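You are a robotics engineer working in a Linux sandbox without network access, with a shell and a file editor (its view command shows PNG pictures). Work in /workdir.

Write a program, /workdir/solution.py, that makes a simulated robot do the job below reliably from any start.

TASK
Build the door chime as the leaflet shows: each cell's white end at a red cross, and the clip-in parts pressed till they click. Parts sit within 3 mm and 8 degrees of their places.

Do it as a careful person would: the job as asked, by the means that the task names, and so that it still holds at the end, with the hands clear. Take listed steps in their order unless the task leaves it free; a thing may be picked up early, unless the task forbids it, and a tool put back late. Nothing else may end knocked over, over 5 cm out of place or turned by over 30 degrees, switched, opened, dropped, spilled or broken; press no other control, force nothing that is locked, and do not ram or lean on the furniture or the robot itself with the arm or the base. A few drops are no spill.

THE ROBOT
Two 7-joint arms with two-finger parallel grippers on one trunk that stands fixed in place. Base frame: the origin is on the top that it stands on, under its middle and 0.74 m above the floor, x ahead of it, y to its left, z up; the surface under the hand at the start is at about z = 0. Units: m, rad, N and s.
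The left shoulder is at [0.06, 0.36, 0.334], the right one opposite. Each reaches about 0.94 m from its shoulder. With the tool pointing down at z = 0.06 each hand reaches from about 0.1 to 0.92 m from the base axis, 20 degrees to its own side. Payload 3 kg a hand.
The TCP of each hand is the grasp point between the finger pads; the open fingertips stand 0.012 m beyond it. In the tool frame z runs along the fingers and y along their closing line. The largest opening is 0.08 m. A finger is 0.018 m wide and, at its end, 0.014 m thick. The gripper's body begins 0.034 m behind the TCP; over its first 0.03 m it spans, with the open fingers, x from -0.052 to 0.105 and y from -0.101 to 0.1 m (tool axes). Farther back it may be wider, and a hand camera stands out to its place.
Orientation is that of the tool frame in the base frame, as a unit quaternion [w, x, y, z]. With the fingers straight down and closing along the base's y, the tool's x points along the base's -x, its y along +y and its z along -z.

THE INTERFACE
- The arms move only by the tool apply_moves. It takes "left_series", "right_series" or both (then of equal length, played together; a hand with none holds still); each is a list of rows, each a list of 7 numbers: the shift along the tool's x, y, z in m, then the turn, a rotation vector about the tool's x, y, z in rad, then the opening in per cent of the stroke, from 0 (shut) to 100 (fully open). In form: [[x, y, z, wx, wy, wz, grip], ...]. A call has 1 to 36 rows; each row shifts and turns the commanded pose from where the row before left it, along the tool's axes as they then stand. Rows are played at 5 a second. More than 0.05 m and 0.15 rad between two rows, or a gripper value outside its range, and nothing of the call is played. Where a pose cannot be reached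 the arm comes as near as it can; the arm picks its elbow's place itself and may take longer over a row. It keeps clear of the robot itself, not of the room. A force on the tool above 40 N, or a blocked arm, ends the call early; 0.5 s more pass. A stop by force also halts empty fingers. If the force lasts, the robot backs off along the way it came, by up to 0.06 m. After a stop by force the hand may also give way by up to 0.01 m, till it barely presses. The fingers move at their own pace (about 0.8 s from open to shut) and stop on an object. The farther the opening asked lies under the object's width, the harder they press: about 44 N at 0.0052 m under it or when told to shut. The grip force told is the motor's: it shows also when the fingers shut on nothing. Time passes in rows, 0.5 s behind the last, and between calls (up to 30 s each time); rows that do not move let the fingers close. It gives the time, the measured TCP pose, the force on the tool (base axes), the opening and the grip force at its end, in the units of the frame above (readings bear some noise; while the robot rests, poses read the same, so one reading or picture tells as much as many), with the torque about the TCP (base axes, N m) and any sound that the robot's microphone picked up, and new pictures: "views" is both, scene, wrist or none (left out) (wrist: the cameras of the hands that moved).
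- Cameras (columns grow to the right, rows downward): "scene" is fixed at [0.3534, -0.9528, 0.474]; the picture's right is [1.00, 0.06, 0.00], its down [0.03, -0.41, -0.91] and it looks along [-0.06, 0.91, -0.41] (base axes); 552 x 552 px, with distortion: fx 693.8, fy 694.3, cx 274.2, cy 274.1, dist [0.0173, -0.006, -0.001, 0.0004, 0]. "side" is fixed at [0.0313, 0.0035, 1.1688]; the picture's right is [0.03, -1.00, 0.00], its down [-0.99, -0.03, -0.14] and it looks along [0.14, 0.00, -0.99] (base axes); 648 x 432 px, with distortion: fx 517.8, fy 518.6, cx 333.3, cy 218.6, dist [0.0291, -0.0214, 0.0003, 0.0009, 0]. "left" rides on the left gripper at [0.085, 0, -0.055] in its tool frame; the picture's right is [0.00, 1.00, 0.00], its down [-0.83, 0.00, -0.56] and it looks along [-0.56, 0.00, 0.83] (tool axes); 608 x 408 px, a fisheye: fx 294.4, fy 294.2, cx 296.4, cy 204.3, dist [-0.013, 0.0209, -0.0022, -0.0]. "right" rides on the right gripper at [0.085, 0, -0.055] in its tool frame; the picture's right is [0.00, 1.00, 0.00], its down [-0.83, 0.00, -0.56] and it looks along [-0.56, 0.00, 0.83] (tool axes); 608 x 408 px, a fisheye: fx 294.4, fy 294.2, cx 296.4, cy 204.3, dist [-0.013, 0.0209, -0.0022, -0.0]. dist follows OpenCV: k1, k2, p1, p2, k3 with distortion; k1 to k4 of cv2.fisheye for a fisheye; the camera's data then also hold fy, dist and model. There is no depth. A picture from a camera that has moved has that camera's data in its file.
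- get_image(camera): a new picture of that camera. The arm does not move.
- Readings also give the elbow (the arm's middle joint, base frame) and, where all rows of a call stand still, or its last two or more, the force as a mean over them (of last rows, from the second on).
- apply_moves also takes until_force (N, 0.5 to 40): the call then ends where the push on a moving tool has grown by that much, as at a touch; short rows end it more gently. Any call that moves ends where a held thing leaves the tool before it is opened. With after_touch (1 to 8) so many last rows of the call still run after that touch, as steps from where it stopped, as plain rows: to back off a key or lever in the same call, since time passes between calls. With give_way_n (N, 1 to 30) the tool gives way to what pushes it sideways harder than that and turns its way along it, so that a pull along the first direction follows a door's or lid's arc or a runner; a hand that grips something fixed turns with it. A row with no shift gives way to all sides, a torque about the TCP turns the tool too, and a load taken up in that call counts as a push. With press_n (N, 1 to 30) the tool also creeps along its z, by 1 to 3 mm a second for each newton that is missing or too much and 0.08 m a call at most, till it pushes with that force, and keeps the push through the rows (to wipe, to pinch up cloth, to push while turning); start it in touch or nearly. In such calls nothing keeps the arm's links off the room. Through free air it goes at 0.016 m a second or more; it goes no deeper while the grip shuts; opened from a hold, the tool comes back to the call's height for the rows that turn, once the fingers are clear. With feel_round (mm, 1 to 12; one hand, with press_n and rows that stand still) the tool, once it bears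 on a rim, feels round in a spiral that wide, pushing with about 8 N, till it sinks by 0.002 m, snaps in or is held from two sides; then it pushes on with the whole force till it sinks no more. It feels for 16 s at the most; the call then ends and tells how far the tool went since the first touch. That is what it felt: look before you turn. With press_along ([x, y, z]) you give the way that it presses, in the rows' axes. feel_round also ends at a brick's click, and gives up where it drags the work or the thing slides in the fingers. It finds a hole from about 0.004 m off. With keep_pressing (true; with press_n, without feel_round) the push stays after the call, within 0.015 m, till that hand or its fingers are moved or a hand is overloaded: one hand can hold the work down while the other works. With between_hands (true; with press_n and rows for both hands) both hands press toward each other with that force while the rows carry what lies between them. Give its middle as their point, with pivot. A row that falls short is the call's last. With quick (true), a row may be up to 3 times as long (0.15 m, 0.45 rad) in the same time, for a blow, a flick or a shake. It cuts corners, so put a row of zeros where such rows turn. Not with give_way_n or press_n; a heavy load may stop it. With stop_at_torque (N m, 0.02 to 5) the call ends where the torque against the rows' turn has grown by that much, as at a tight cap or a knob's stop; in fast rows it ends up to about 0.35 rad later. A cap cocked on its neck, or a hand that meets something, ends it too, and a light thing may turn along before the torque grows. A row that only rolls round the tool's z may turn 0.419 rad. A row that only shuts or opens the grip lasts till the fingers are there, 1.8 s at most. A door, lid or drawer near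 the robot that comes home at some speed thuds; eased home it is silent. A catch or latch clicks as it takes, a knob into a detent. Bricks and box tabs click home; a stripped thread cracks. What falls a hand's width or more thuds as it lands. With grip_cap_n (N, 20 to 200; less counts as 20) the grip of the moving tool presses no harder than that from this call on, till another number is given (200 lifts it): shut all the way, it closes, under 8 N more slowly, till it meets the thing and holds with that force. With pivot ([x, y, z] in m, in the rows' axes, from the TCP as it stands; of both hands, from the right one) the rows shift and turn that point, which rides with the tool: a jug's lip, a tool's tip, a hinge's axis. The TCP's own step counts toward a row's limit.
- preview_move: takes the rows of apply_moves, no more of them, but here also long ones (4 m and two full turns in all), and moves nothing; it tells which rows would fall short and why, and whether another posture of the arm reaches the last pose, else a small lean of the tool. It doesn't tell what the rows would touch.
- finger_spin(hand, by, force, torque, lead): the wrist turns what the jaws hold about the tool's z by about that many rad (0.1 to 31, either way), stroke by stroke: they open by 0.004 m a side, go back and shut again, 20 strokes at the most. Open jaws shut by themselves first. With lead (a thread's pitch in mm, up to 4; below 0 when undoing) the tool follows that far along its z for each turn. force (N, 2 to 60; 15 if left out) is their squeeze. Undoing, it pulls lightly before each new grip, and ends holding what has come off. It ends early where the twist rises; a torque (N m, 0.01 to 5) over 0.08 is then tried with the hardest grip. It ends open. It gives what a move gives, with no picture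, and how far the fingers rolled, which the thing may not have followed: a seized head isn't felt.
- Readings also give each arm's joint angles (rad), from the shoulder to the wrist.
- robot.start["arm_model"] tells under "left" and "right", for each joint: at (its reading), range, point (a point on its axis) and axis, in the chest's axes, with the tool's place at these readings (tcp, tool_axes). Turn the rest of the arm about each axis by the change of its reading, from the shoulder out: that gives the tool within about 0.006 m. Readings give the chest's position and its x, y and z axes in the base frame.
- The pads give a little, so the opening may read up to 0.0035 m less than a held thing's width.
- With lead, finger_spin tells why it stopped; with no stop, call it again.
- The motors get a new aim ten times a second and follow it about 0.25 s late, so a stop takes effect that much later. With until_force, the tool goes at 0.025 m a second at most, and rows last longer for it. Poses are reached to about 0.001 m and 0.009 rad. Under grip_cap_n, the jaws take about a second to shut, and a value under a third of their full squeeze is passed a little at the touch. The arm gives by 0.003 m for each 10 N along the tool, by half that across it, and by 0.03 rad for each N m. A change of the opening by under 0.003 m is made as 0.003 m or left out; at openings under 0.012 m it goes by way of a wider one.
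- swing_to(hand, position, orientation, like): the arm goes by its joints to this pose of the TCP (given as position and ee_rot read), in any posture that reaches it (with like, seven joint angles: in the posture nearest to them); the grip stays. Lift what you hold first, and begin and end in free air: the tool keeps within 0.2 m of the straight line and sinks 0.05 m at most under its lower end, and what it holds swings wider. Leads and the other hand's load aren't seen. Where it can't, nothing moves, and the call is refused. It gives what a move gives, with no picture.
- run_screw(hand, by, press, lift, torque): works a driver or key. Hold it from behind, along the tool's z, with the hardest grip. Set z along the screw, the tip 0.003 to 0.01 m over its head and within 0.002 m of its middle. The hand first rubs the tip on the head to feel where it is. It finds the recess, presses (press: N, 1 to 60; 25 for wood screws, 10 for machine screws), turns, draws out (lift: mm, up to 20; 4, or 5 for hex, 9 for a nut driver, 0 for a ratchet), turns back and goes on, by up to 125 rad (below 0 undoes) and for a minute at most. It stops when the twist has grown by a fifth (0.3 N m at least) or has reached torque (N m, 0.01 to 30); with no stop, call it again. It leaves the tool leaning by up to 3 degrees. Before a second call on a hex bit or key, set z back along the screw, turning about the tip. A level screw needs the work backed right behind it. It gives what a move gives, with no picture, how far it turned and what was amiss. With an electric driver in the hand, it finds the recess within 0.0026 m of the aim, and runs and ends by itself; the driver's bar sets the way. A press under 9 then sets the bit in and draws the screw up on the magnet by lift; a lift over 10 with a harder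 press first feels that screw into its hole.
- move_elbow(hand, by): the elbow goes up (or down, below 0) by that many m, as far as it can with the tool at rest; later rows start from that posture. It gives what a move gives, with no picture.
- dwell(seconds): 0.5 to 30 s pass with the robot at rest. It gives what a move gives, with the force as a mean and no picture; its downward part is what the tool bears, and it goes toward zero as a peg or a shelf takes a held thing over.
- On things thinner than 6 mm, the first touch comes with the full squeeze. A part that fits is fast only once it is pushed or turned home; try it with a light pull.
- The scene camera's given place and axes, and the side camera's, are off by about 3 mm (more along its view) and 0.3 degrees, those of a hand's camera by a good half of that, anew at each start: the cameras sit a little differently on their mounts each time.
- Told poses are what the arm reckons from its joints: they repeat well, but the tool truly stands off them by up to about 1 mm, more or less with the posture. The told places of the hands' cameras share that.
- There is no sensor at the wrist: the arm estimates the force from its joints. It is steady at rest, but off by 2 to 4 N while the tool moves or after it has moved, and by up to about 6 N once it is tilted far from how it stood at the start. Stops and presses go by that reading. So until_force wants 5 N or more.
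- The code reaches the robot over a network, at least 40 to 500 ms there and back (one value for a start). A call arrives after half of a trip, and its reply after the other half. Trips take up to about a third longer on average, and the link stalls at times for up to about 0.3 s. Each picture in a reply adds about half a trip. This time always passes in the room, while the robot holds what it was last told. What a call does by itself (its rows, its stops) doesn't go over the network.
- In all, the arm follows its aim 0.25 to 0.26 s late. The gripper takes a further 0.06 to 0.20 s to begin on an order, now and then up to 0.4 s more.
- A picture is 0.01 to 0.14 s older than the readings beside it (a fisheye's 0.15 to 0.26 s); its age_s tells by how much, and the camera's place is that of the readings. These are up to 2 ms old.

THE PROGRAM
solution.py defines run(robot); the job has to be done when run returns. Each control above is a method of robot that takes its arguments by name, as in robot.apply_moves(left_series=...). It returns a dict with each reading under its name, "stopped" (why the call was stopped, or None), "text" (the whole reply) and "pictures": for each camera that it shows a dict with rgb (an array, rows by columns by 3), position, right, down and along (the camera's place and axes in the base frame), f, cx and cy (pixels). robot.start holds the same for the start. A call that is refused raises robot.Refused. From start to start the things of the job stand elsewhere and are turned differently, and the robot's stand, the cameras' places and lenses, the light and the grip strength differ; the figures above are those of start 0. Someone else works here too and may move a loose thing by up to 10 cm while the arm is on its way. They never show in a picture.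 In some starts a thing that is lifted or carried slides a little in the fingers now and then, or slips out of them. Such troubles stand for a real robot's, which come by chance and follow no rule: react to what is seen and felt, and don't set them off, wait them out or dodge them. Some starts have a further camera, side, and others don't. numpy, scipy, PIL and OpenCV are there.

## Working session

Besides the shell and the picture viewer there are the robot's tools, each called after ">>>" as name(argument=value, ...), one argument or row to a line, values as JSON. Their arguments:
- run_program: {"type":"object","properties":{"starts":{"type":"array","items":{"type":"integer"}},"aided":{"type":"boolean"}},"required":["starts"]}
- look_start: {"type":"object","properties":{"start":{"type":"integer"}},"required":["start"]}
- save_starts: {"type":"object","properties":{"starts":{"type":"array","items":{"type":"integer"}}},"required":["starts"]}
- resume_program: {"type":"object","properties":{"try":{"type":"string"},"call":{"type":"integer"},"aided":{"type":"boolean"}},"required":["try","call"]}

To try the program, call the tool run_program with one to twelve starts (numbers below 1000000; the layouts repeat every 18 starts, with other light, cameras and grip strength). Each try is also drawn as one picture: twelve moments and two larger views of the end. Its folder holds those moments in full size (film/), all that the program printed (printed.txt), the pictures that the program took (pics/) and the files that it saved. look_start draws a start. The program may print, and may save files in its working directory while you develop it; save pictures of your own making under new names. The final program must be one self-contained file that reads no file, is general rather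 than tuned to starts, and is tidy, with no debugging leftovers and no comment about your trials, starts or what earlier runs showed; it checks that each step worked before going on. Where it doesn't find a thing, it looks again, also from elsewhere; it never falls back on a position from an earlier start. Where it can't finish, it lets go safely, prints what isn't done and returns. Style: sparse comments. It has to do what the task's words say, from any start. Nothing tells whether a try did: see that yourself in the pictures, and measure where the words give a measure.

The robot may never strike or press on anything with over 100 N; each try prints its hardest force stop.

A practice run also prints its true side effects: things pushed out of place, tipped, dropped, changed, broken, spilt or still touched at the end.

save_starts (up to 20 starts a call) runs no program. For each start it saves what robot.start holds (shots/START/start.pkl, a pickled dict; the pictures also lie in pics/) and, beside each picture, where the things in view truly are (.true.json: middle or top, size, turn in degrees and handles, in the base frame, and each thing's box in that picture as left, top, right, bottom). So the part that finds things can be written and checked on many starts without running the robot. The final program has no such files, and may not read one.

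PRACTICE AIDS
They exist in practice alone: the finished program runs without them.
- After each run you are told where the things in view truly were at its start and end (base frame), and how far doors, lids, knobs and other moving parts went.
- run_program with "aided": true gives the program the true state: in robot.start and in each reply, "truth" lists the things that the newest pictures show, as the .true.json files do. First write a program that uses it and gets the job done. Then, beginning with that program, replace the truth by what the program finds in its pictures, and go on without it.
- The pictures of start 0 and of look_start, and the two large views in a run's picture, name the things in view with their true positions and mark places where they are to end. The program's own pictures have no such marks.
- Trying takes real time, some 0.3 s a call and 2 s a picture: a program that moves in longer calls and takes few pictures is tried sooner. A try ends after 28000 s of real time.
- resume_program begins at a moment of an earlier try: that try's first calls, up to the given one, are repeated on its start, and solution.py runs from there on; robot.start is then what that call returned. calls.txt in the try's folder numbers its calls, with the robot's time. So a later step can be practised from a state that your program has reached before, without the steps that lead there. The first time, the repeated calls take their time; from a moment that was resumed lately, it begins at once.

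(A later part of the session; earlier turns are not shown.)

```bash
cd /workdir; ls runs/003_start3 runs/003_start3/pics | head -120; head -70 runs/003_start3/printed.txt; head runs/003_start3/calls.txt
```

```text
runs/003_start3:
calls.txt
film
film.png
p000_all.pkl
p001_leaf.pkl
p002_leaf.pkl
p003_leaf.pkl
p004_leaf.pkl
p005_leaf.pkl
p006_leaf.pkl
p007_leaf.pkl
p008_leaf.pkl
p009_leaf.pkl
p010_leaf.pkl
p011_leaf.pkl
p012_leaf.pkl
p013_plate.pkl
p014_plate.pkl
p015_plate.pkl
p016_plate.pkl
p017_plate.pkl
p018_plate.pkl
p019_plate.pkl
p020_part.pkl
p021_part.pkl
p022_part.pkl
p023_part.pkl
p024_part.pkl
p025_part.pkl
p026_part.pkl
p027_part.pkl
p028_part.pkl
p029_part.pkl
p030_part.pkl
pics
printed.txt
solution.py

runs/003_start3/pics:
000_left.json
000_left.png
000_right.json
000_right.png
000_scene.json
000_scene.png
000_side.json
000_side.png
003_right.json
003_right.png
006_right.json
006_right.png
008_right.json
008_right.png
010_right.json
010_right.png
013_right.json
013_right.png
015_right.json
015_right.png
017_right.json
017_right.png
019_right.json
019_right.png
022_right.json
022_right.png
024_right.json
024_right.png
026_right.json
026_right.png
028_right.json
028_right.png
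031_right.json
031_right.png
034_right.json
034_right.png
037_right.json
037_right.png
039_right.json
039_right.png
041_right.json
041_right.png
043_right.json
043_right.png
046_right.json
046_right.png
048_right.json
048_right.png
050_right.json
050_right.png
053_right.json
053_right.png
055_right.json
055_right.png
057_right.json
057_right.png
060_right.json
060_right.png
064_left.json
064_left.png
067_left.json
067_left.png
069_left.json
069_left.png
072_left.json
072_left.png
074_left.json
074_left.png
076_left.json
076_left.png
['Refused', 'start']
move right [ 0.4  -0.1   0.35] err mm [-1.1  0.7  0. ] deg [-0.23 -0.23 -0.11] F [-0.3, -0.7, 0.3] w 0.08 q [0.393, -0.391, 0.244, 2.421, 0.098, 1.101, 0.576] None t 1.6
clock: 1.6
left_position: [0.5486, 0.3071, 0.2512]
left_ee_rot: [0.0, 0.0, 1.0, 0.0]
left_ft_force: [-0.1, 0.1, 0.0]
left_ft_torque: [0.0, -0.02, 0.0]
left_width: 0.08
left_grip_force: 0.0
left_joint angles: [0.072, -0.061, 0.037, 2.367, 0.003, 0.834, 0.106]
left_elbow: [0.1231, 0.3518, 0.6539]
right_position: [0.3989, -0.0993, 0.35]
right_ee_rot: [0.002, 0.001, 1.0, -0.002]
right_ft_force: [-0.3, -0.7, 0.3]
right_ft_torque: [0.04, -0.01, -0.06]
right_width: 0.08
right_grip_force: 0.1
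right_joint angles: [0.393, -0.391, 0.244, 2.421, 0.098, 1.101, 0.576]
right_elbow: [0.01, -0.359, 0.657]
right joints allow a turn about the tool's z of: [2.094, -5.061]
chest position: [0.0001, 0.0, 0.3339]
chest axes: [[1.0, 0.0, 0.0], [0.0, 1.0, 0.0], [0.0, 0.0, 1.0]]
move right [0.5824 0.05   0.2872] err mm [ 0.3  0.2 -0.4] deg [0.22 0.2  0.06] F [0.1, -0.8, 0.6] w 0.08 q [0.391, 0.26, 0.328, 1.979, -0.735, 0.625, 1.237] None t 3.7
dict_keys(['stopped', 'text', 'taken', 'truth', 'pictures']) taken
move right [ 0.7449 -0.1     0.2804] err mm [0.  0.5 0.3] deg [0.19 0.2  0.17] F [-0.2, -1.3, 1.0] w 0.08 q [0.138, 0.435, 0.26, 1.777, -0.585, 0.513, 0.798] None t 6.2
move right [0.7449 0.     0.2804] err mm [-0.1  1.1 -0.8] deg [-0.11 -0.13 -0.03] F [0.1, -1.6, 0.6] w 0.08 q [0.316, 0.569, 0.239, 1.552, -0.635, 0.651, 0.927] None t 7.8
move right [0.7449 0.1    0.2804] err mm [ 1.2 -1.7  0.5] deg [-0.22 -0.27 -0.06] F [-1.2, -0.7, -1.0] w 0.08 q [0.48, 0.77, 0.229, 1.208, -0.637, 0.827, 0.97] None t 9.9
move right [0.7449 0.2    0.2804] err mm [  0.  -19.4   0.5] deg [ 0.03  0.09 -0.11] F [-0.8, -1.8, -0.2] w 0.08 q [0.67, 1.168, 0.208, 0.496, -0.585, 1.127, 0.876] None t 11.5
move right [0.6918 0.2    0.2075] err mm [ 3.5 -1.2  6. ] deg [ 0.06 -0.02 -0.22] F [0.4, -1.1, 0.2] w 0.08 q [0.552, 1.002, 0.41, 0.998, -0.887, 0.937, 1.176] None t 13.3
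move right [0.6918 0.1    0.2075] err mm [ 0.5 -0.2 -0.9] deg [0.13 0.09 0.39] F [-0.5, 0.6, 0.5] w 0.08 q [0.358, 0.737, 0.393, 1.48, -0.909, 0.705, 1.232] None t 14.7
move right [0.6918 0.     0.2075] err mm [-0.7 -0.2 -0. ] deg [ 0.14  0.09 -0.08] F [0.4, -0.8, -1.1] w 0.08 q [0.175, 0.565, 0.401, 1.766, -0.941, 0.55, 1.22] None t 16.1
move right [ 0.6918 -0.1     0.2075] err mm [-0.2 -0.3  0.3] deg [-0.39 -0.02  0.13] F [0.0, 1.0, 0.2] w 0.08 q [0.026, 0.44, 0.368, 1.967, -0.929, 0.398, 1.122] None t 17.6
move right [ 0.6446 -0.1     0.1427] err mm [-0.1  0.7  0.2] deg [ 0.22 -0.27  0.06] F [1.0, -1.3, 1.4] w 0.08 q [0.119, 0.468, 0.255, 2.072, -1.22, 0.288, 1.454] None t 18.8
move right [0.6446 0.     0.1427] err mm [ 0.8  0.4 -0. ] deg [-0.05  0.2  -0.25] F [0.5, -0.9, 0.2] w 0.08 q [0.253, 0.579, 0.314, 1.888, -1.115, 0.452, 1.456] None t 20.2
move right [0.6446 0.1    0.1427] err mm [ 0.4 -0.6 -0.2] deg [-0.27  0.45 -0.31] F [-0.8, -0.7, 0.1] w 0.08 q [0.4, 0.733, 0.347, 1.63, -1.037, 0.618, 1.436] None t 21.6
move right [0.6446 0.2    0.1427] err mm [ -0.7 -42.5  -1. ] deg [-0.28 -0.13  0.16] F [0.3, -0.9, -1.0] w 0.08 q [0.475, 0.85, 0.382, 1.438, -1.033, 0.721, 1.424] None t 22.8
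move right [0.4  0.02 0.25] err mm [ 0.4 -0.5 -1. ] deg [ 0.57 -0.57  0.11] F [0.1, 0.4, 0.0] w 0.08 q [-0.01, -0.019, 0.848, 2.32, 0.019, 0.82, 0.826] None t 25.0
move right [0.3797 0.02   0.1669] err mm [-1.3 -0.5  0.2] deg [-0.04  0.33  0.25] F [-0.2, 0.0, 2.0] w 0.08 q [-0.04, 0.463, 0.822, 2.08, 0.089, 1.175, 0.745] None t 26.6
move right [ 0.3347 -0.05    0.0569] err mm [-0.8  0.1  0.7] deg [-0.02  0.08 -0.47] F [-0.1, 0.6, 1.6] w 0.08 q [-0.077, 0.534, 0.745, 2.36, 0.016, 0.853, 0.677] None t 28.2
move right [0.3347 0.02   0.0569] err mm [-0.2  0.5  0.3] deg [-0.33 -0.03  0.1 ] F [-0.5, -1.1, -0.5] w 0.08 q [0.077, 0.641, 0.721, 2.19, -0.003, 0.89, 0.787] None t 29.4
move right [0.3347 0.09   0.0569] err mm [ 0.4  0.3 -0.6] deg [0.14 0.19 0.08] F [-0.1, -0.7, 1.2] w 0.08 q [0.218, 0.75, 0.696, 2.0, -0.014, 0.935, 0.871] None t 30.6
move right [ 0.4247 -0.05    0.0569] err mm [-1.   0.7  0.4] deg [ 0.03 -0.03  0.11] F [-1.1, 1.0, -0.4] w 0.08 q [-0.033, 0.653, 0.637, 2.087, -0.058, 1.019, 0.639] None t 33.0
move right [0.4247 0.02   0.0569] err mm [ 1.9 -1.8  0.8] deg [ 0.11 -0.03 -0.03] F [-1.0, 0.0, -1.0] w 0.08 q [0.094, 0.747, 0.63, 1.925, -0.056, 1.059, 0.728] None t 34.9
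move right [0.4247 0.09   0.0569] err mm [-0.3  0.4 -0.7] deg [-0.11 -0.03  0.03] F [0.4, 0.1, -0.3] w 0.08 q [0.222, 0.869, 0.637, 1.723, -0.079, 1.117, 0.827] None t 36.1
move right [ 0.31 -0.18  0.07] err mm [-1.2  1.3 -0.3] deg [ 0.    0.11 -0.23] F [-1.5, -1.3, -0.3] w 0.08 q [-0.052, 0.035, 0.632, 2.99, -0.157, 0.126, 0.74] None t 39.2
move right [ 0.47 -0.24  0.07] err mm [ 0.   0.  -0.4] deg [ 0.   -0.23 -0.11] F [-0.5, 0.4, -0.6] w 0.08 q [-0.229, 0.264, 0.438, 2.616, -0.382, 0.302, 0.564] None t 41.6
move right [ 0.38 -0.36  0.07] err mm [ 0.9 -0.3  0.5] deg [-0.11  0.11  0.11] F [0.0, -0.1, -0.4] w 0.08 q [-0.527, 0.054, 0.475, 2.95, -0.182, 0.148, 0.126] None t 43.9
move right [ 0.38 -0.42  0.07] err mm [-0.2  0.1 -1. ] deg [0.34 0.23 0.23] F [0.1, 1.2, 0.6] w 0.08 q [-0.639, 0.068, 0.407, 2.936, -0.155, 0.15, -0.084] None t 45.1
move right [ 0.29 -0.28  0.07] err mm [1.2 0.7 0. ] deg [ 0.   -0.34 -0.34] F [0.4, 0.2, 0.6] w 0.08 q [2.372, 0.759, -1.457, 3.033, 1.574, 0.749, -0.607] None t 49.8
move right [ 0.4 -0.4  0.3] err mm [-107.6  119.7 -228.4] deg [ 0.   -0.11 -0.34] F [-0.5, 0.3, 0.1] w 0.08 q [2.379, 0.808, -1.463, 3.033, 1.574, 0.801, -0.607] None t 50.8
move left [0.45 0.3  0.25] err mm [-0.1 -0.2  1. ] deg [ 0.   -0.34  0.  ] F [-0.1, 0.0, 1.1] w 0.08 q [0.096, -0.354, 0.059, 2.674, 0.028, 0.813, 0.134] None t 52.0
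move left [0.45 0.3  0.07] err mm [-1.1  0.1 -1. ] deg [0.   0.46 0.  ] F [0.7, 0.4, 1.9] w 0.08 q [0.087, 0.176, 0.058, 2.728, -0.037, 0.248, 0.18] None t 53.7
move left [0.39 0.31 0.07] err mm [0.  0.1 0.6] deg [ 0.   -0.11  0.11] F [0.7, -0.9, 1.4] w 0.08 q [0.08, 0.068, 0.061, 2.916, -0.028, 0.155, 0.171] None t 54.9
move left [0.25 0.23 0.07] err mm [24.2 13.5 -0.3] deg [ 0.11 -0.23  0.11] F [0.8, 0.3, 1.0] w 0.08 q [2.538, 0.764, -1.457, 3.035, 1.573, 0.756, -0.449] None t 59.2
move left [0.49 0.18 0.07] err mm [ 0.4  0.1 -1.3] deg [ 0.    0.57 -0.11] F [0.4, 0.6, 2.0] w 0.08 q [1.74, 0.97, -1.232, 2.377, 1.321, 0.939, -0.449] None t 61.0
move left [0.49 0.09 0.07] err mm [-0.7 -1.2 -0.6] deg [ 0.   -0.11  0.11] F [0.9, 1.9, 1.9] w 0.08 q [1.813, 1.004, -1.201, 2.251, 1.293, 0.956, -0.239] None t 62.4
move left [0.5  0.01 0.07] err mm [-0.5 -0.4  0.4] deg [ 0.   -0.11  0.  ] F [-0.5, 0.1, 1.6] w 0.08 q [1.798, 1.059, -1.168, 2.066, 1.25, 1.005, -0.068] None t 63.6
1 1.6 s apply_moves
2 3.7 s apply_moves
3 3.8 s get_image
4 6.2 s apply_moves
5 6.4 s get_image
6 7.8 s apply_moves
7 7.9 s get_image
8 9.9 s apply_moves
9 10.0 s get_image
10 11.5 s apply_moves
```

View /workdir/runs/003_start3/film.png

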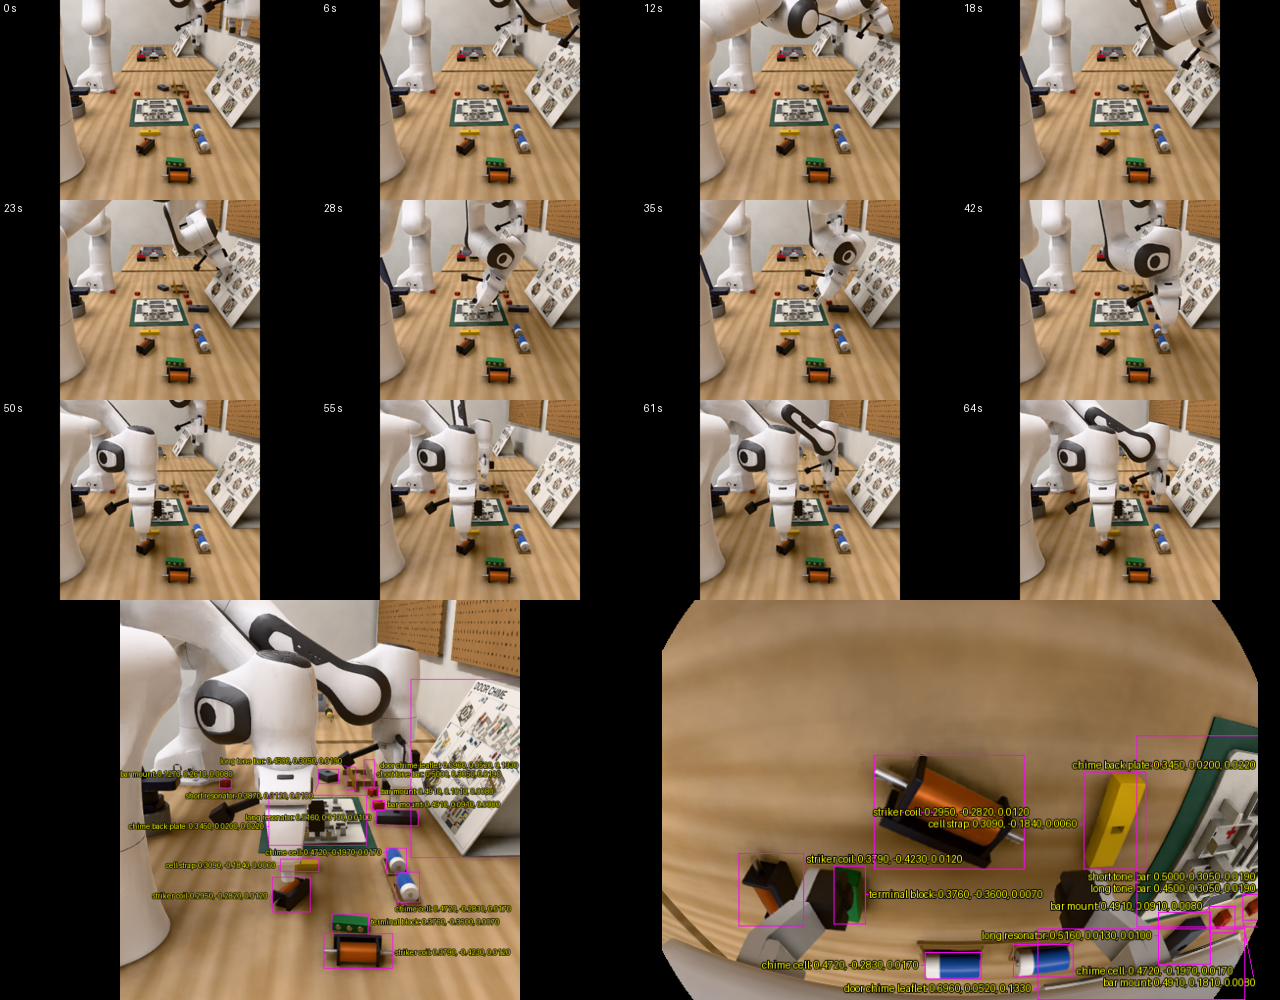

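```bash
cd /workdir; cat > vis.py <<'E'
import numpy as np, cv2, pickle
def project(cam,P):
    P=np.asarray(P,float)-cam['position']
    x=P@np.array(cam['right']);y=P@np.array(cam['down']);z=P@np.array(cam['along'])
    k=cam['dist']
    if cam.get('model')=='fisheye':
        r=np.hypot(x,y)+1e-12; t=np.arctan2(r,z); t2=t*t
        d=t*(1+t2*(k[0]+t2*(k[1]+t2*(k[2]+t2*k[3]))))/r
        return np.stack([cam['cx']+cam['f']*x*d,cam['cy']+cam['fy']*y*d],-1)
    x=x/z;y=y/z;r2=x*x+y*y;d=1+r2*(k[0]+r2*(k[1]+r2*k[4]))
    return np.stack([cam['cx']+cam['f']*(x*d+2*k[2]*x*y+k[3]*(r2+2*x*x)),cam['cy']+cam['fy']*(y*d+k[2]*(r2+2*y*y)+2*k[3]*x*y)],-1)
def rect(cam,c,ex,ey,w,h,res):
    u=(np.arange(int(w/res))+.5)*res-w/2; v=(np.arange(int(h/res))+.5)*res-h/2
    P=np.array(c)+u[None,:,None]*np.array(ex)+v[:,None,None]*np.array(ey)
    m=project(cam,P).astype(np.float32)
    return cv2.remap(cam['rgb'],m[...,0],m[...,1],cv2.INTER_CUBIC)
def load(f):
    d=pickle.load(open(f,'rb')); return list(d['pictures'].values())[0]
def save(f,im): cv2.imwrite(f,np.ascontiguousarray(im[...,::-1]))
E
python3 -c "
from vis import *
import glob
fs=sorted(glob.glob('runs/003_start3/p*.pkl'))
n=np.array([-0.81,0,0.59]); u=np.array([0.59,0,0.81]); c=np.array([0.696,0.052,0.133])
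save('v/l0.png',rect(load(fs[0]),c,[0,-1,0],-u,0.46,0.35,0.0004))
ims=[]
for f in fs[1:13]:
    cam=load(f); p=cam['position']+cam['along']*((c-cam['position'])@n)/(cam['along']@n)
    ims.append(rect(cam,p-u*0.0,[0,-1,0],-u,0.14,0.13,0.00015))
save('v/l1.png',np.vstack([np.hstack([ims[3],ims[2]]),np.hstack([ims[1],ims[0]])]))
save('v/l2.png',np.vstack([np.hstack([ims[4],ims[5]]),np.hstack([ims[6],ims[7]])]))
save('v/l3.png',np.vstack([np.hstack([ims[11],ims[10]]),np.hstack([ims[9],ims[8]])]))
"
```

```text
(no output)
```

View /workdir/v/l0.png

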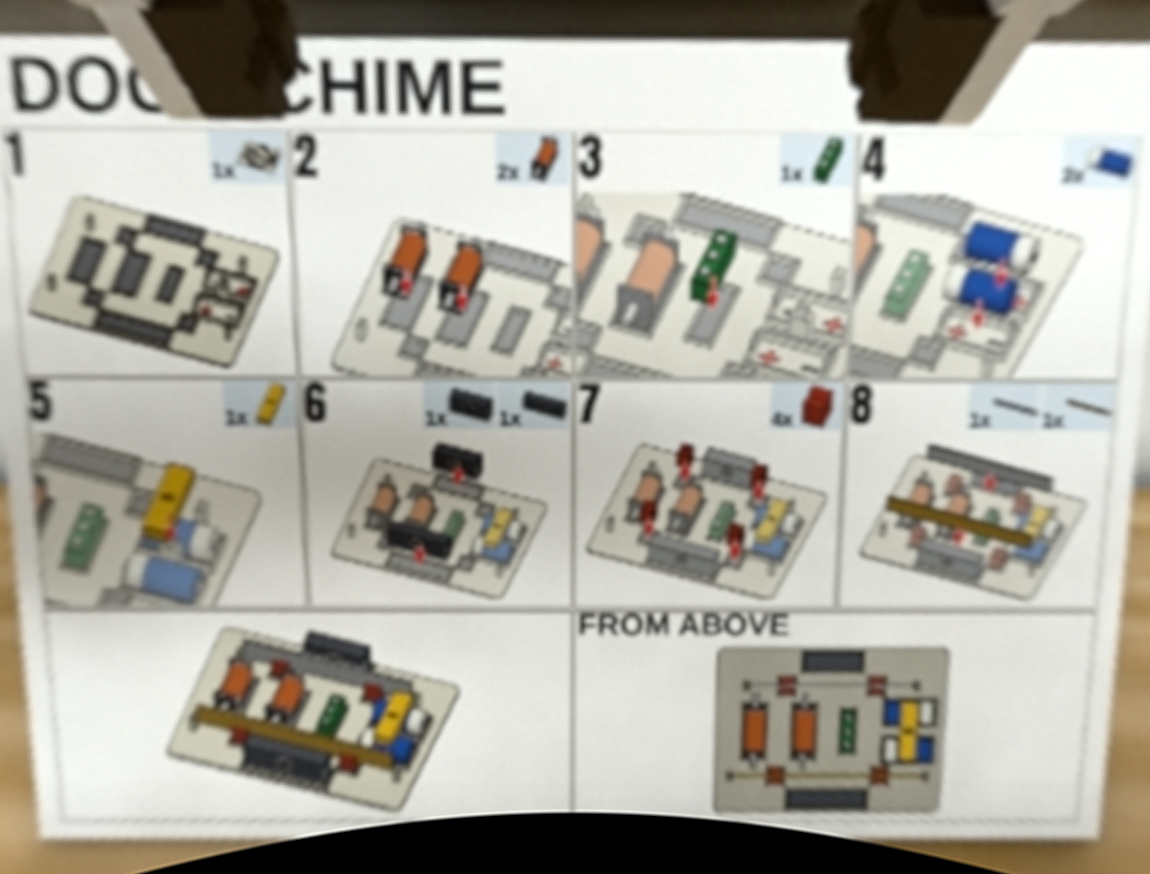

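View /workdir/v/l1.png

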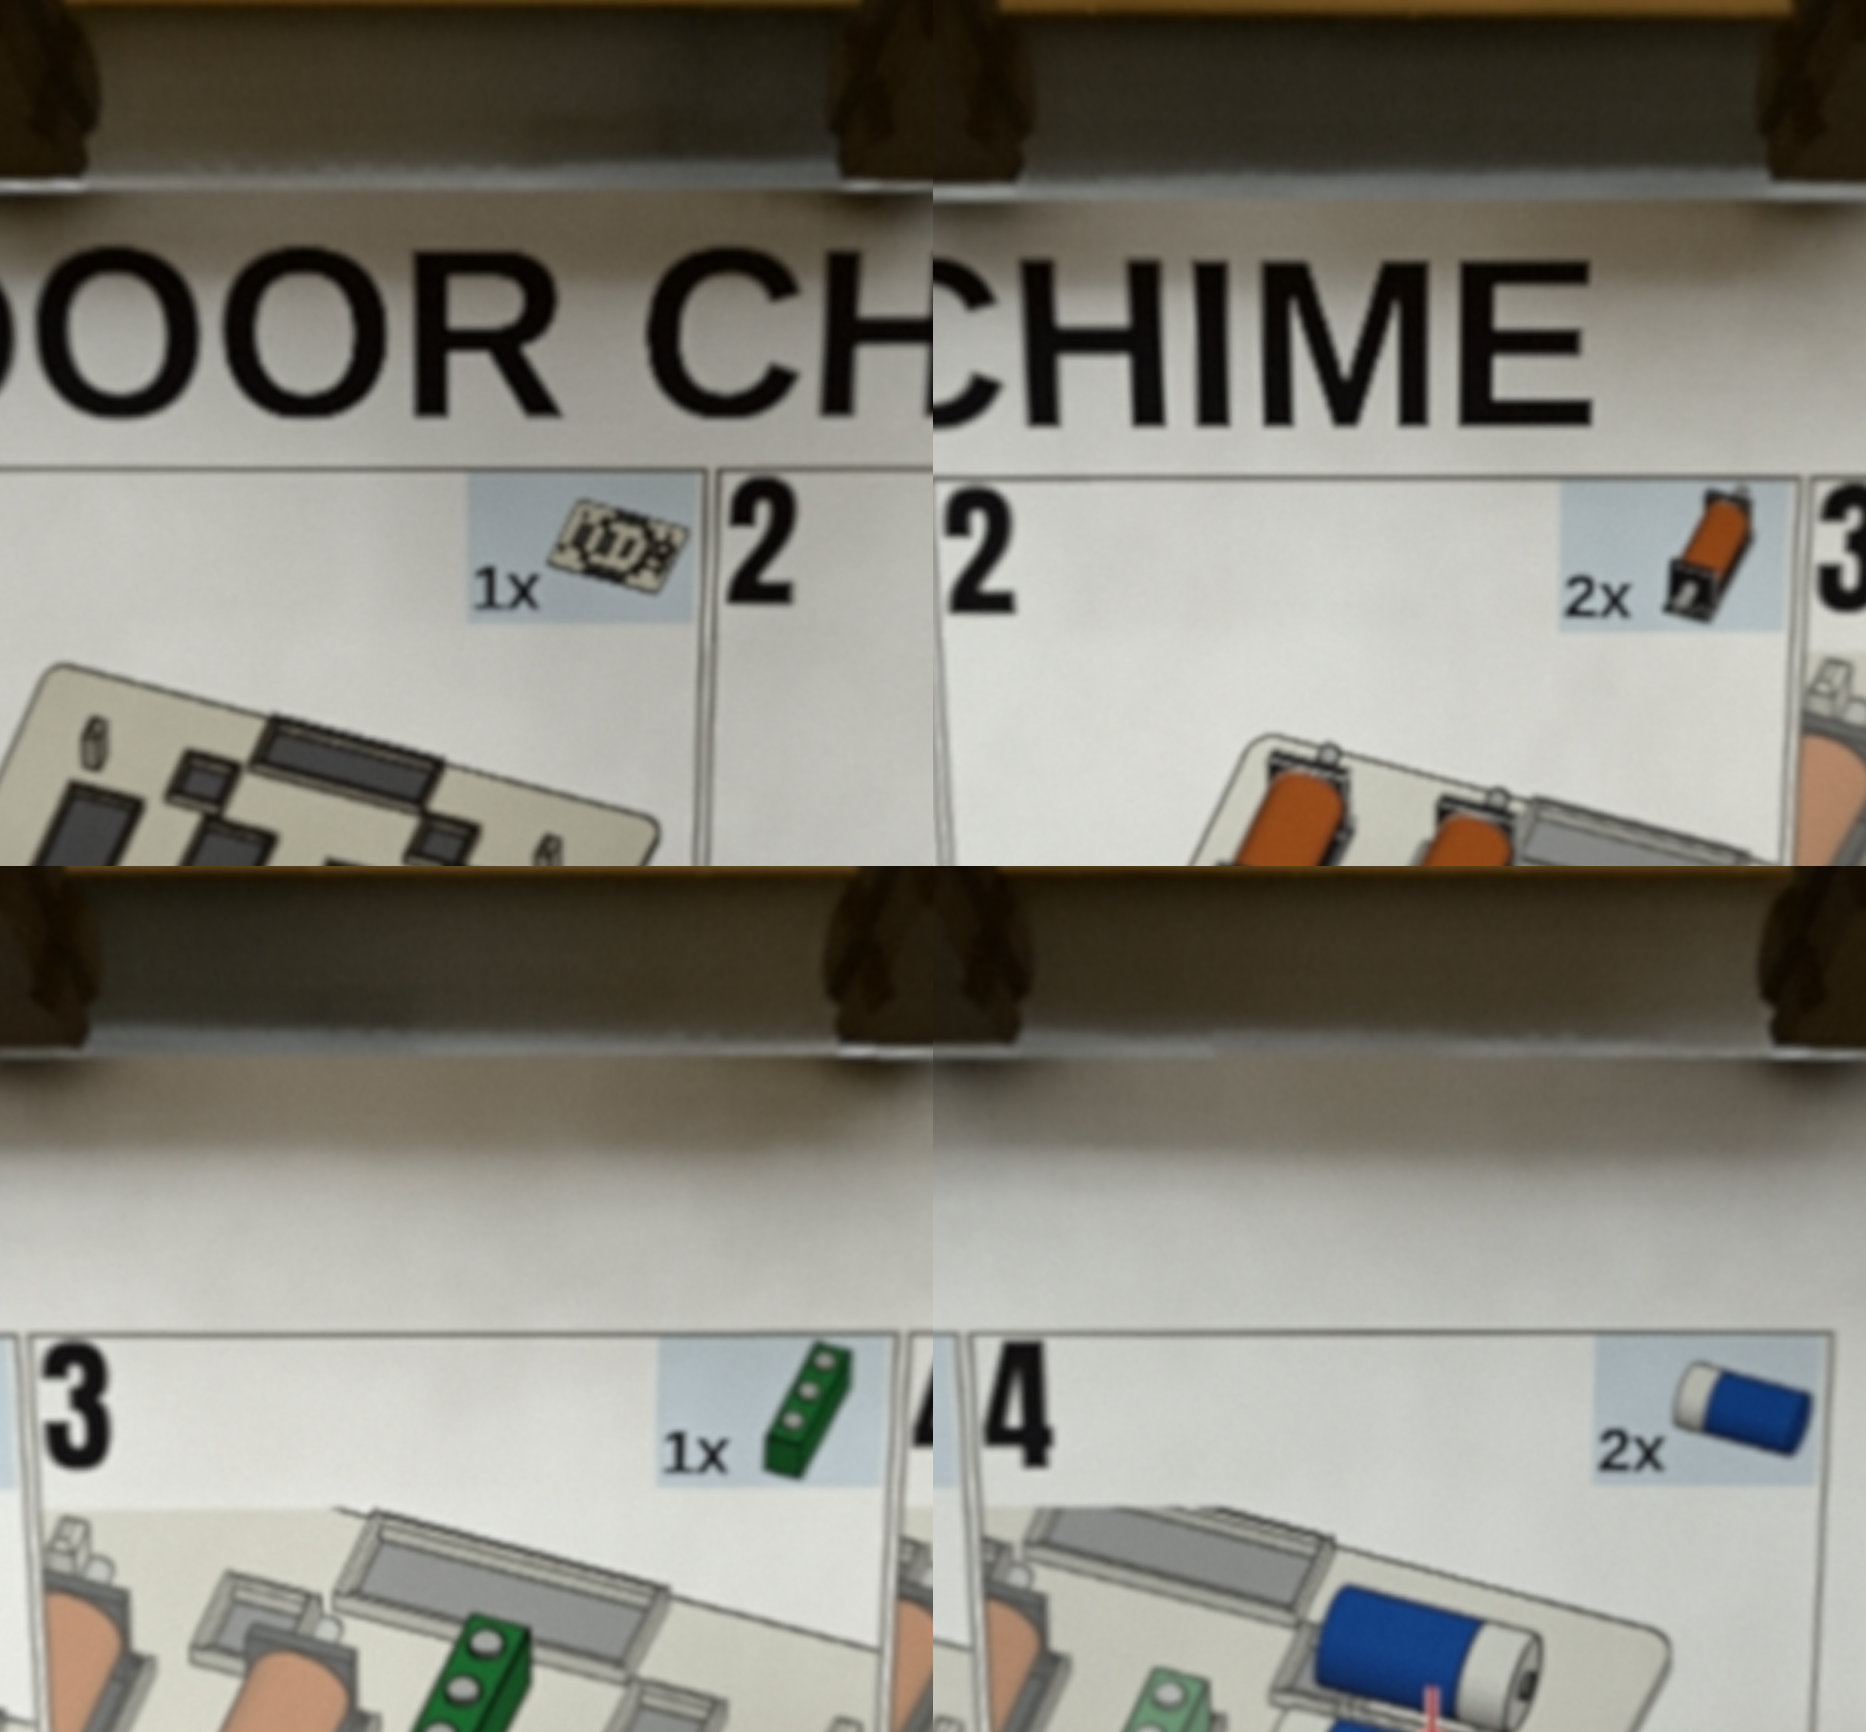

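View /workdir/v/l2.png

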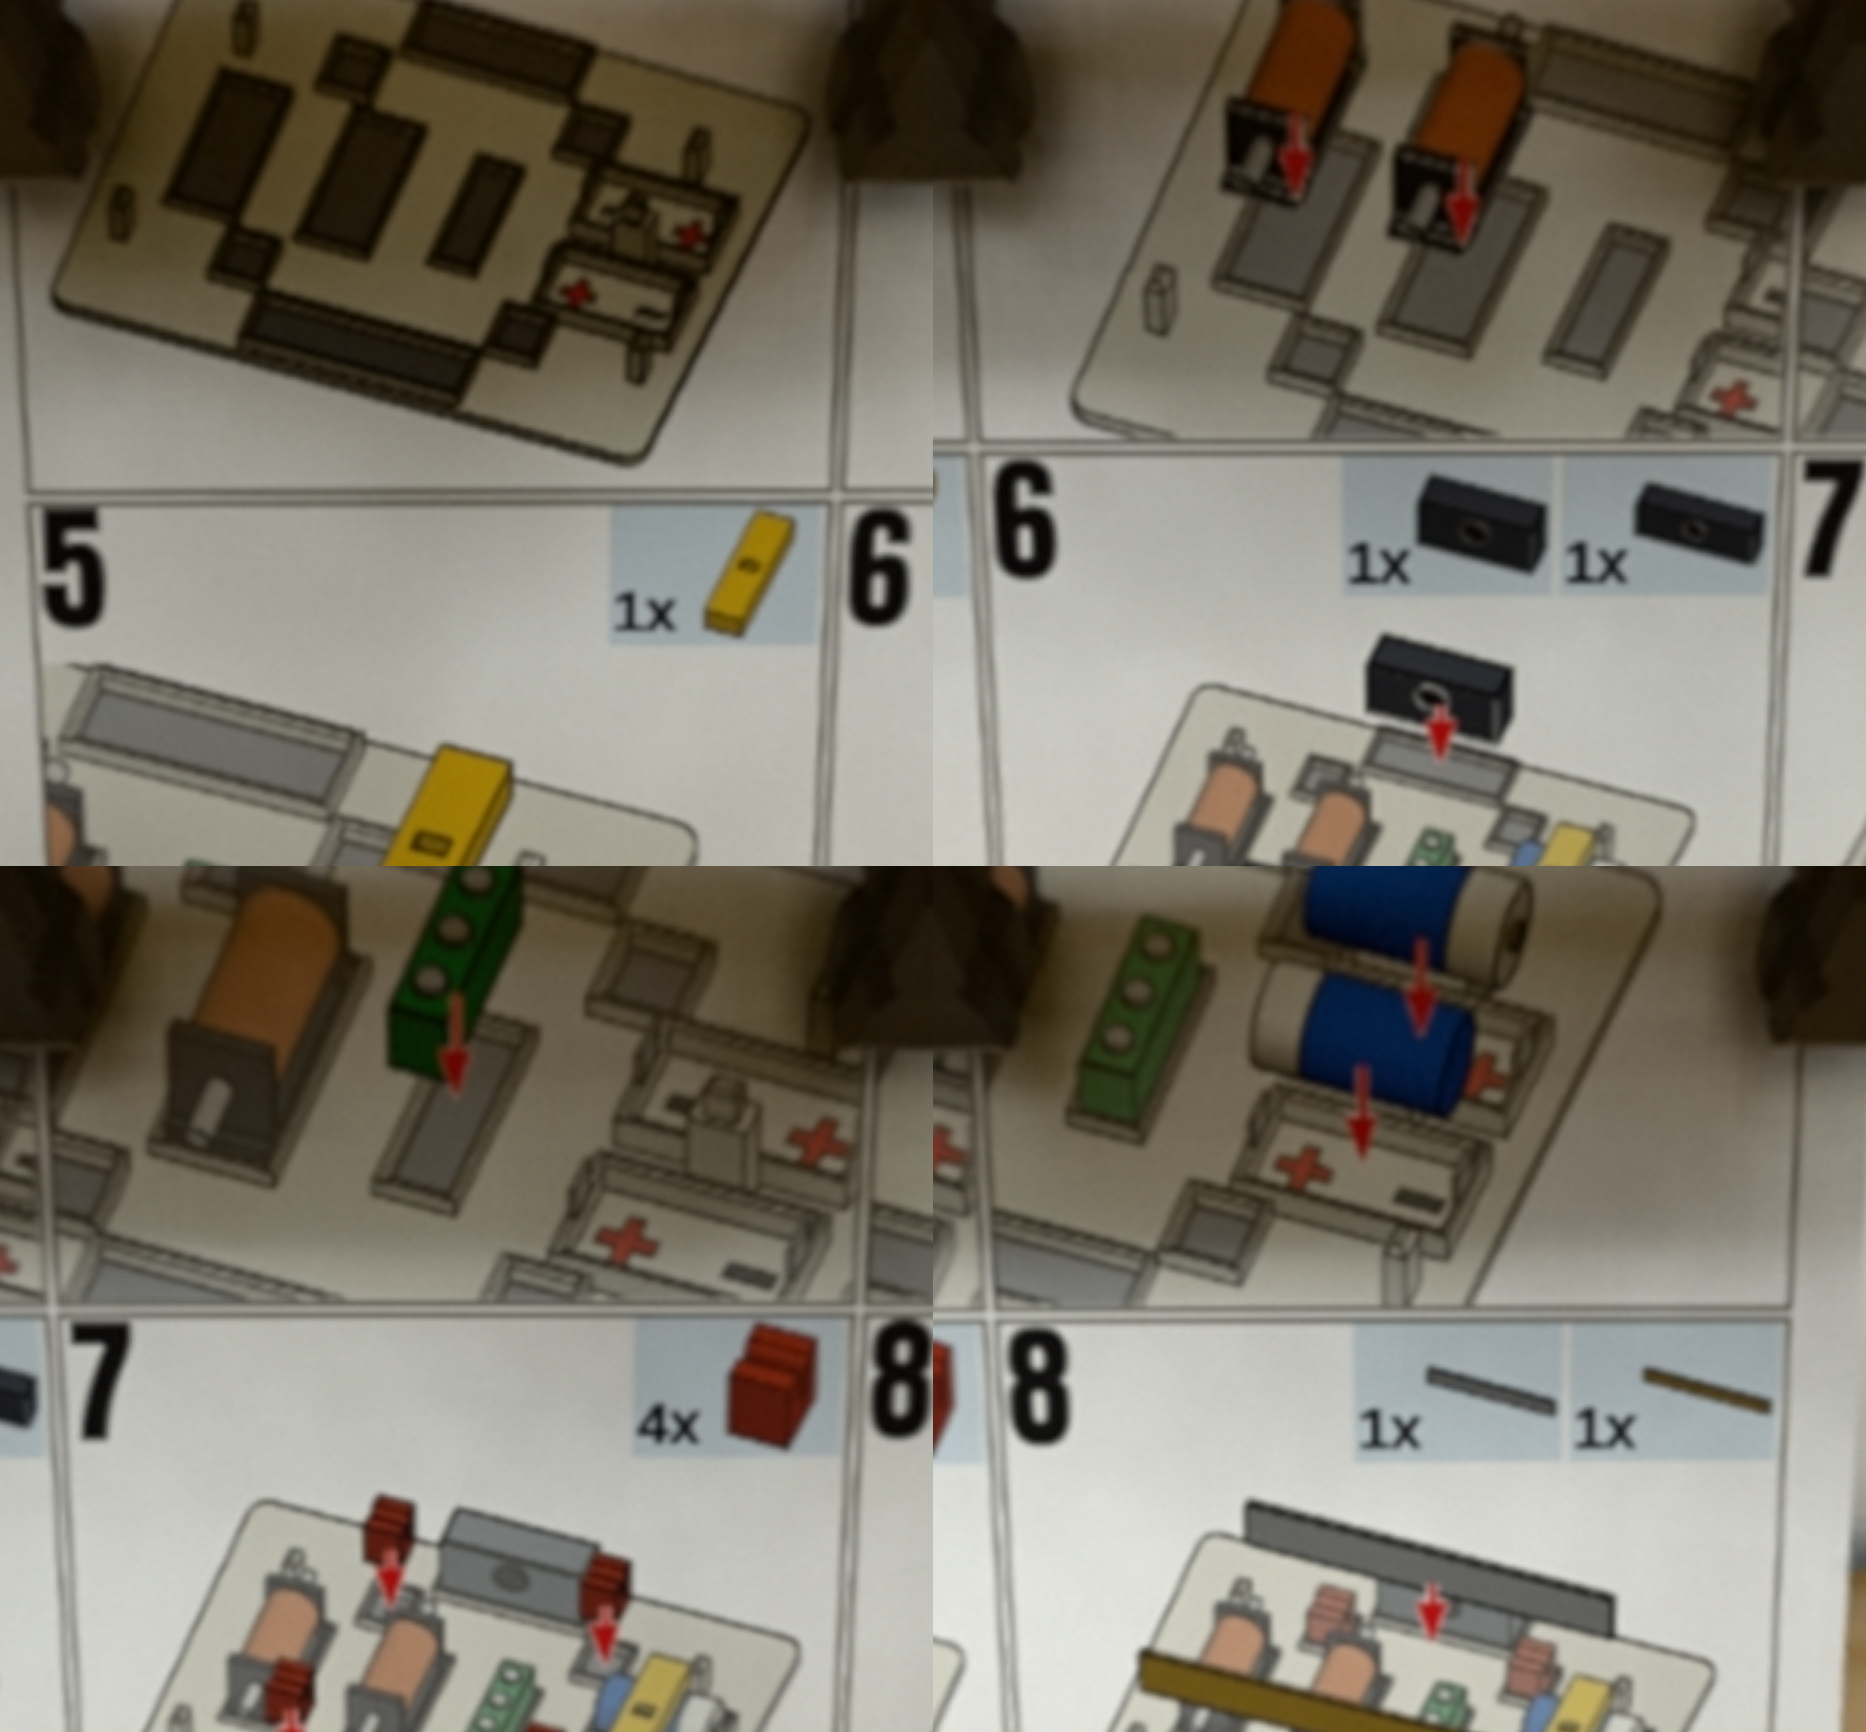

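```bash
cd /workdir; python3 -c "
from vis import *
import glob
fs=sorted(glob.glob('runs/003_start3/p*.pkl'))
a=cv2.imread('v/l3.png'); cv2.imwrite('v/l3s.png',cv2.resize(a,None,fx=.7,fy=.7,interpolation=cv2.INTER_AREA))
save('v/p0.png',rect(load(fs[13]),[0.345,0.02,0.007],[0,-1,0],[-1,0,0],0.30,0.24,0.00025))
ims=[load(f)['rgb'][::-1,::-1] for f in fs[14:20]]
save('v/p1.png',np.vstack([np.hstack(ims[3:][::-1]),np.hstack(ims[:3][::-1])]))
ims=[load(f)['rgb'][::-1,::-1] for f in fs[20:31]]; ims.append(ims[0]*0)
save('v/p2.png',np.vstack([np.hstack(ims[i:i+3]) for i in (0,3,6,9)]))
"
```

```text
(no output)
```

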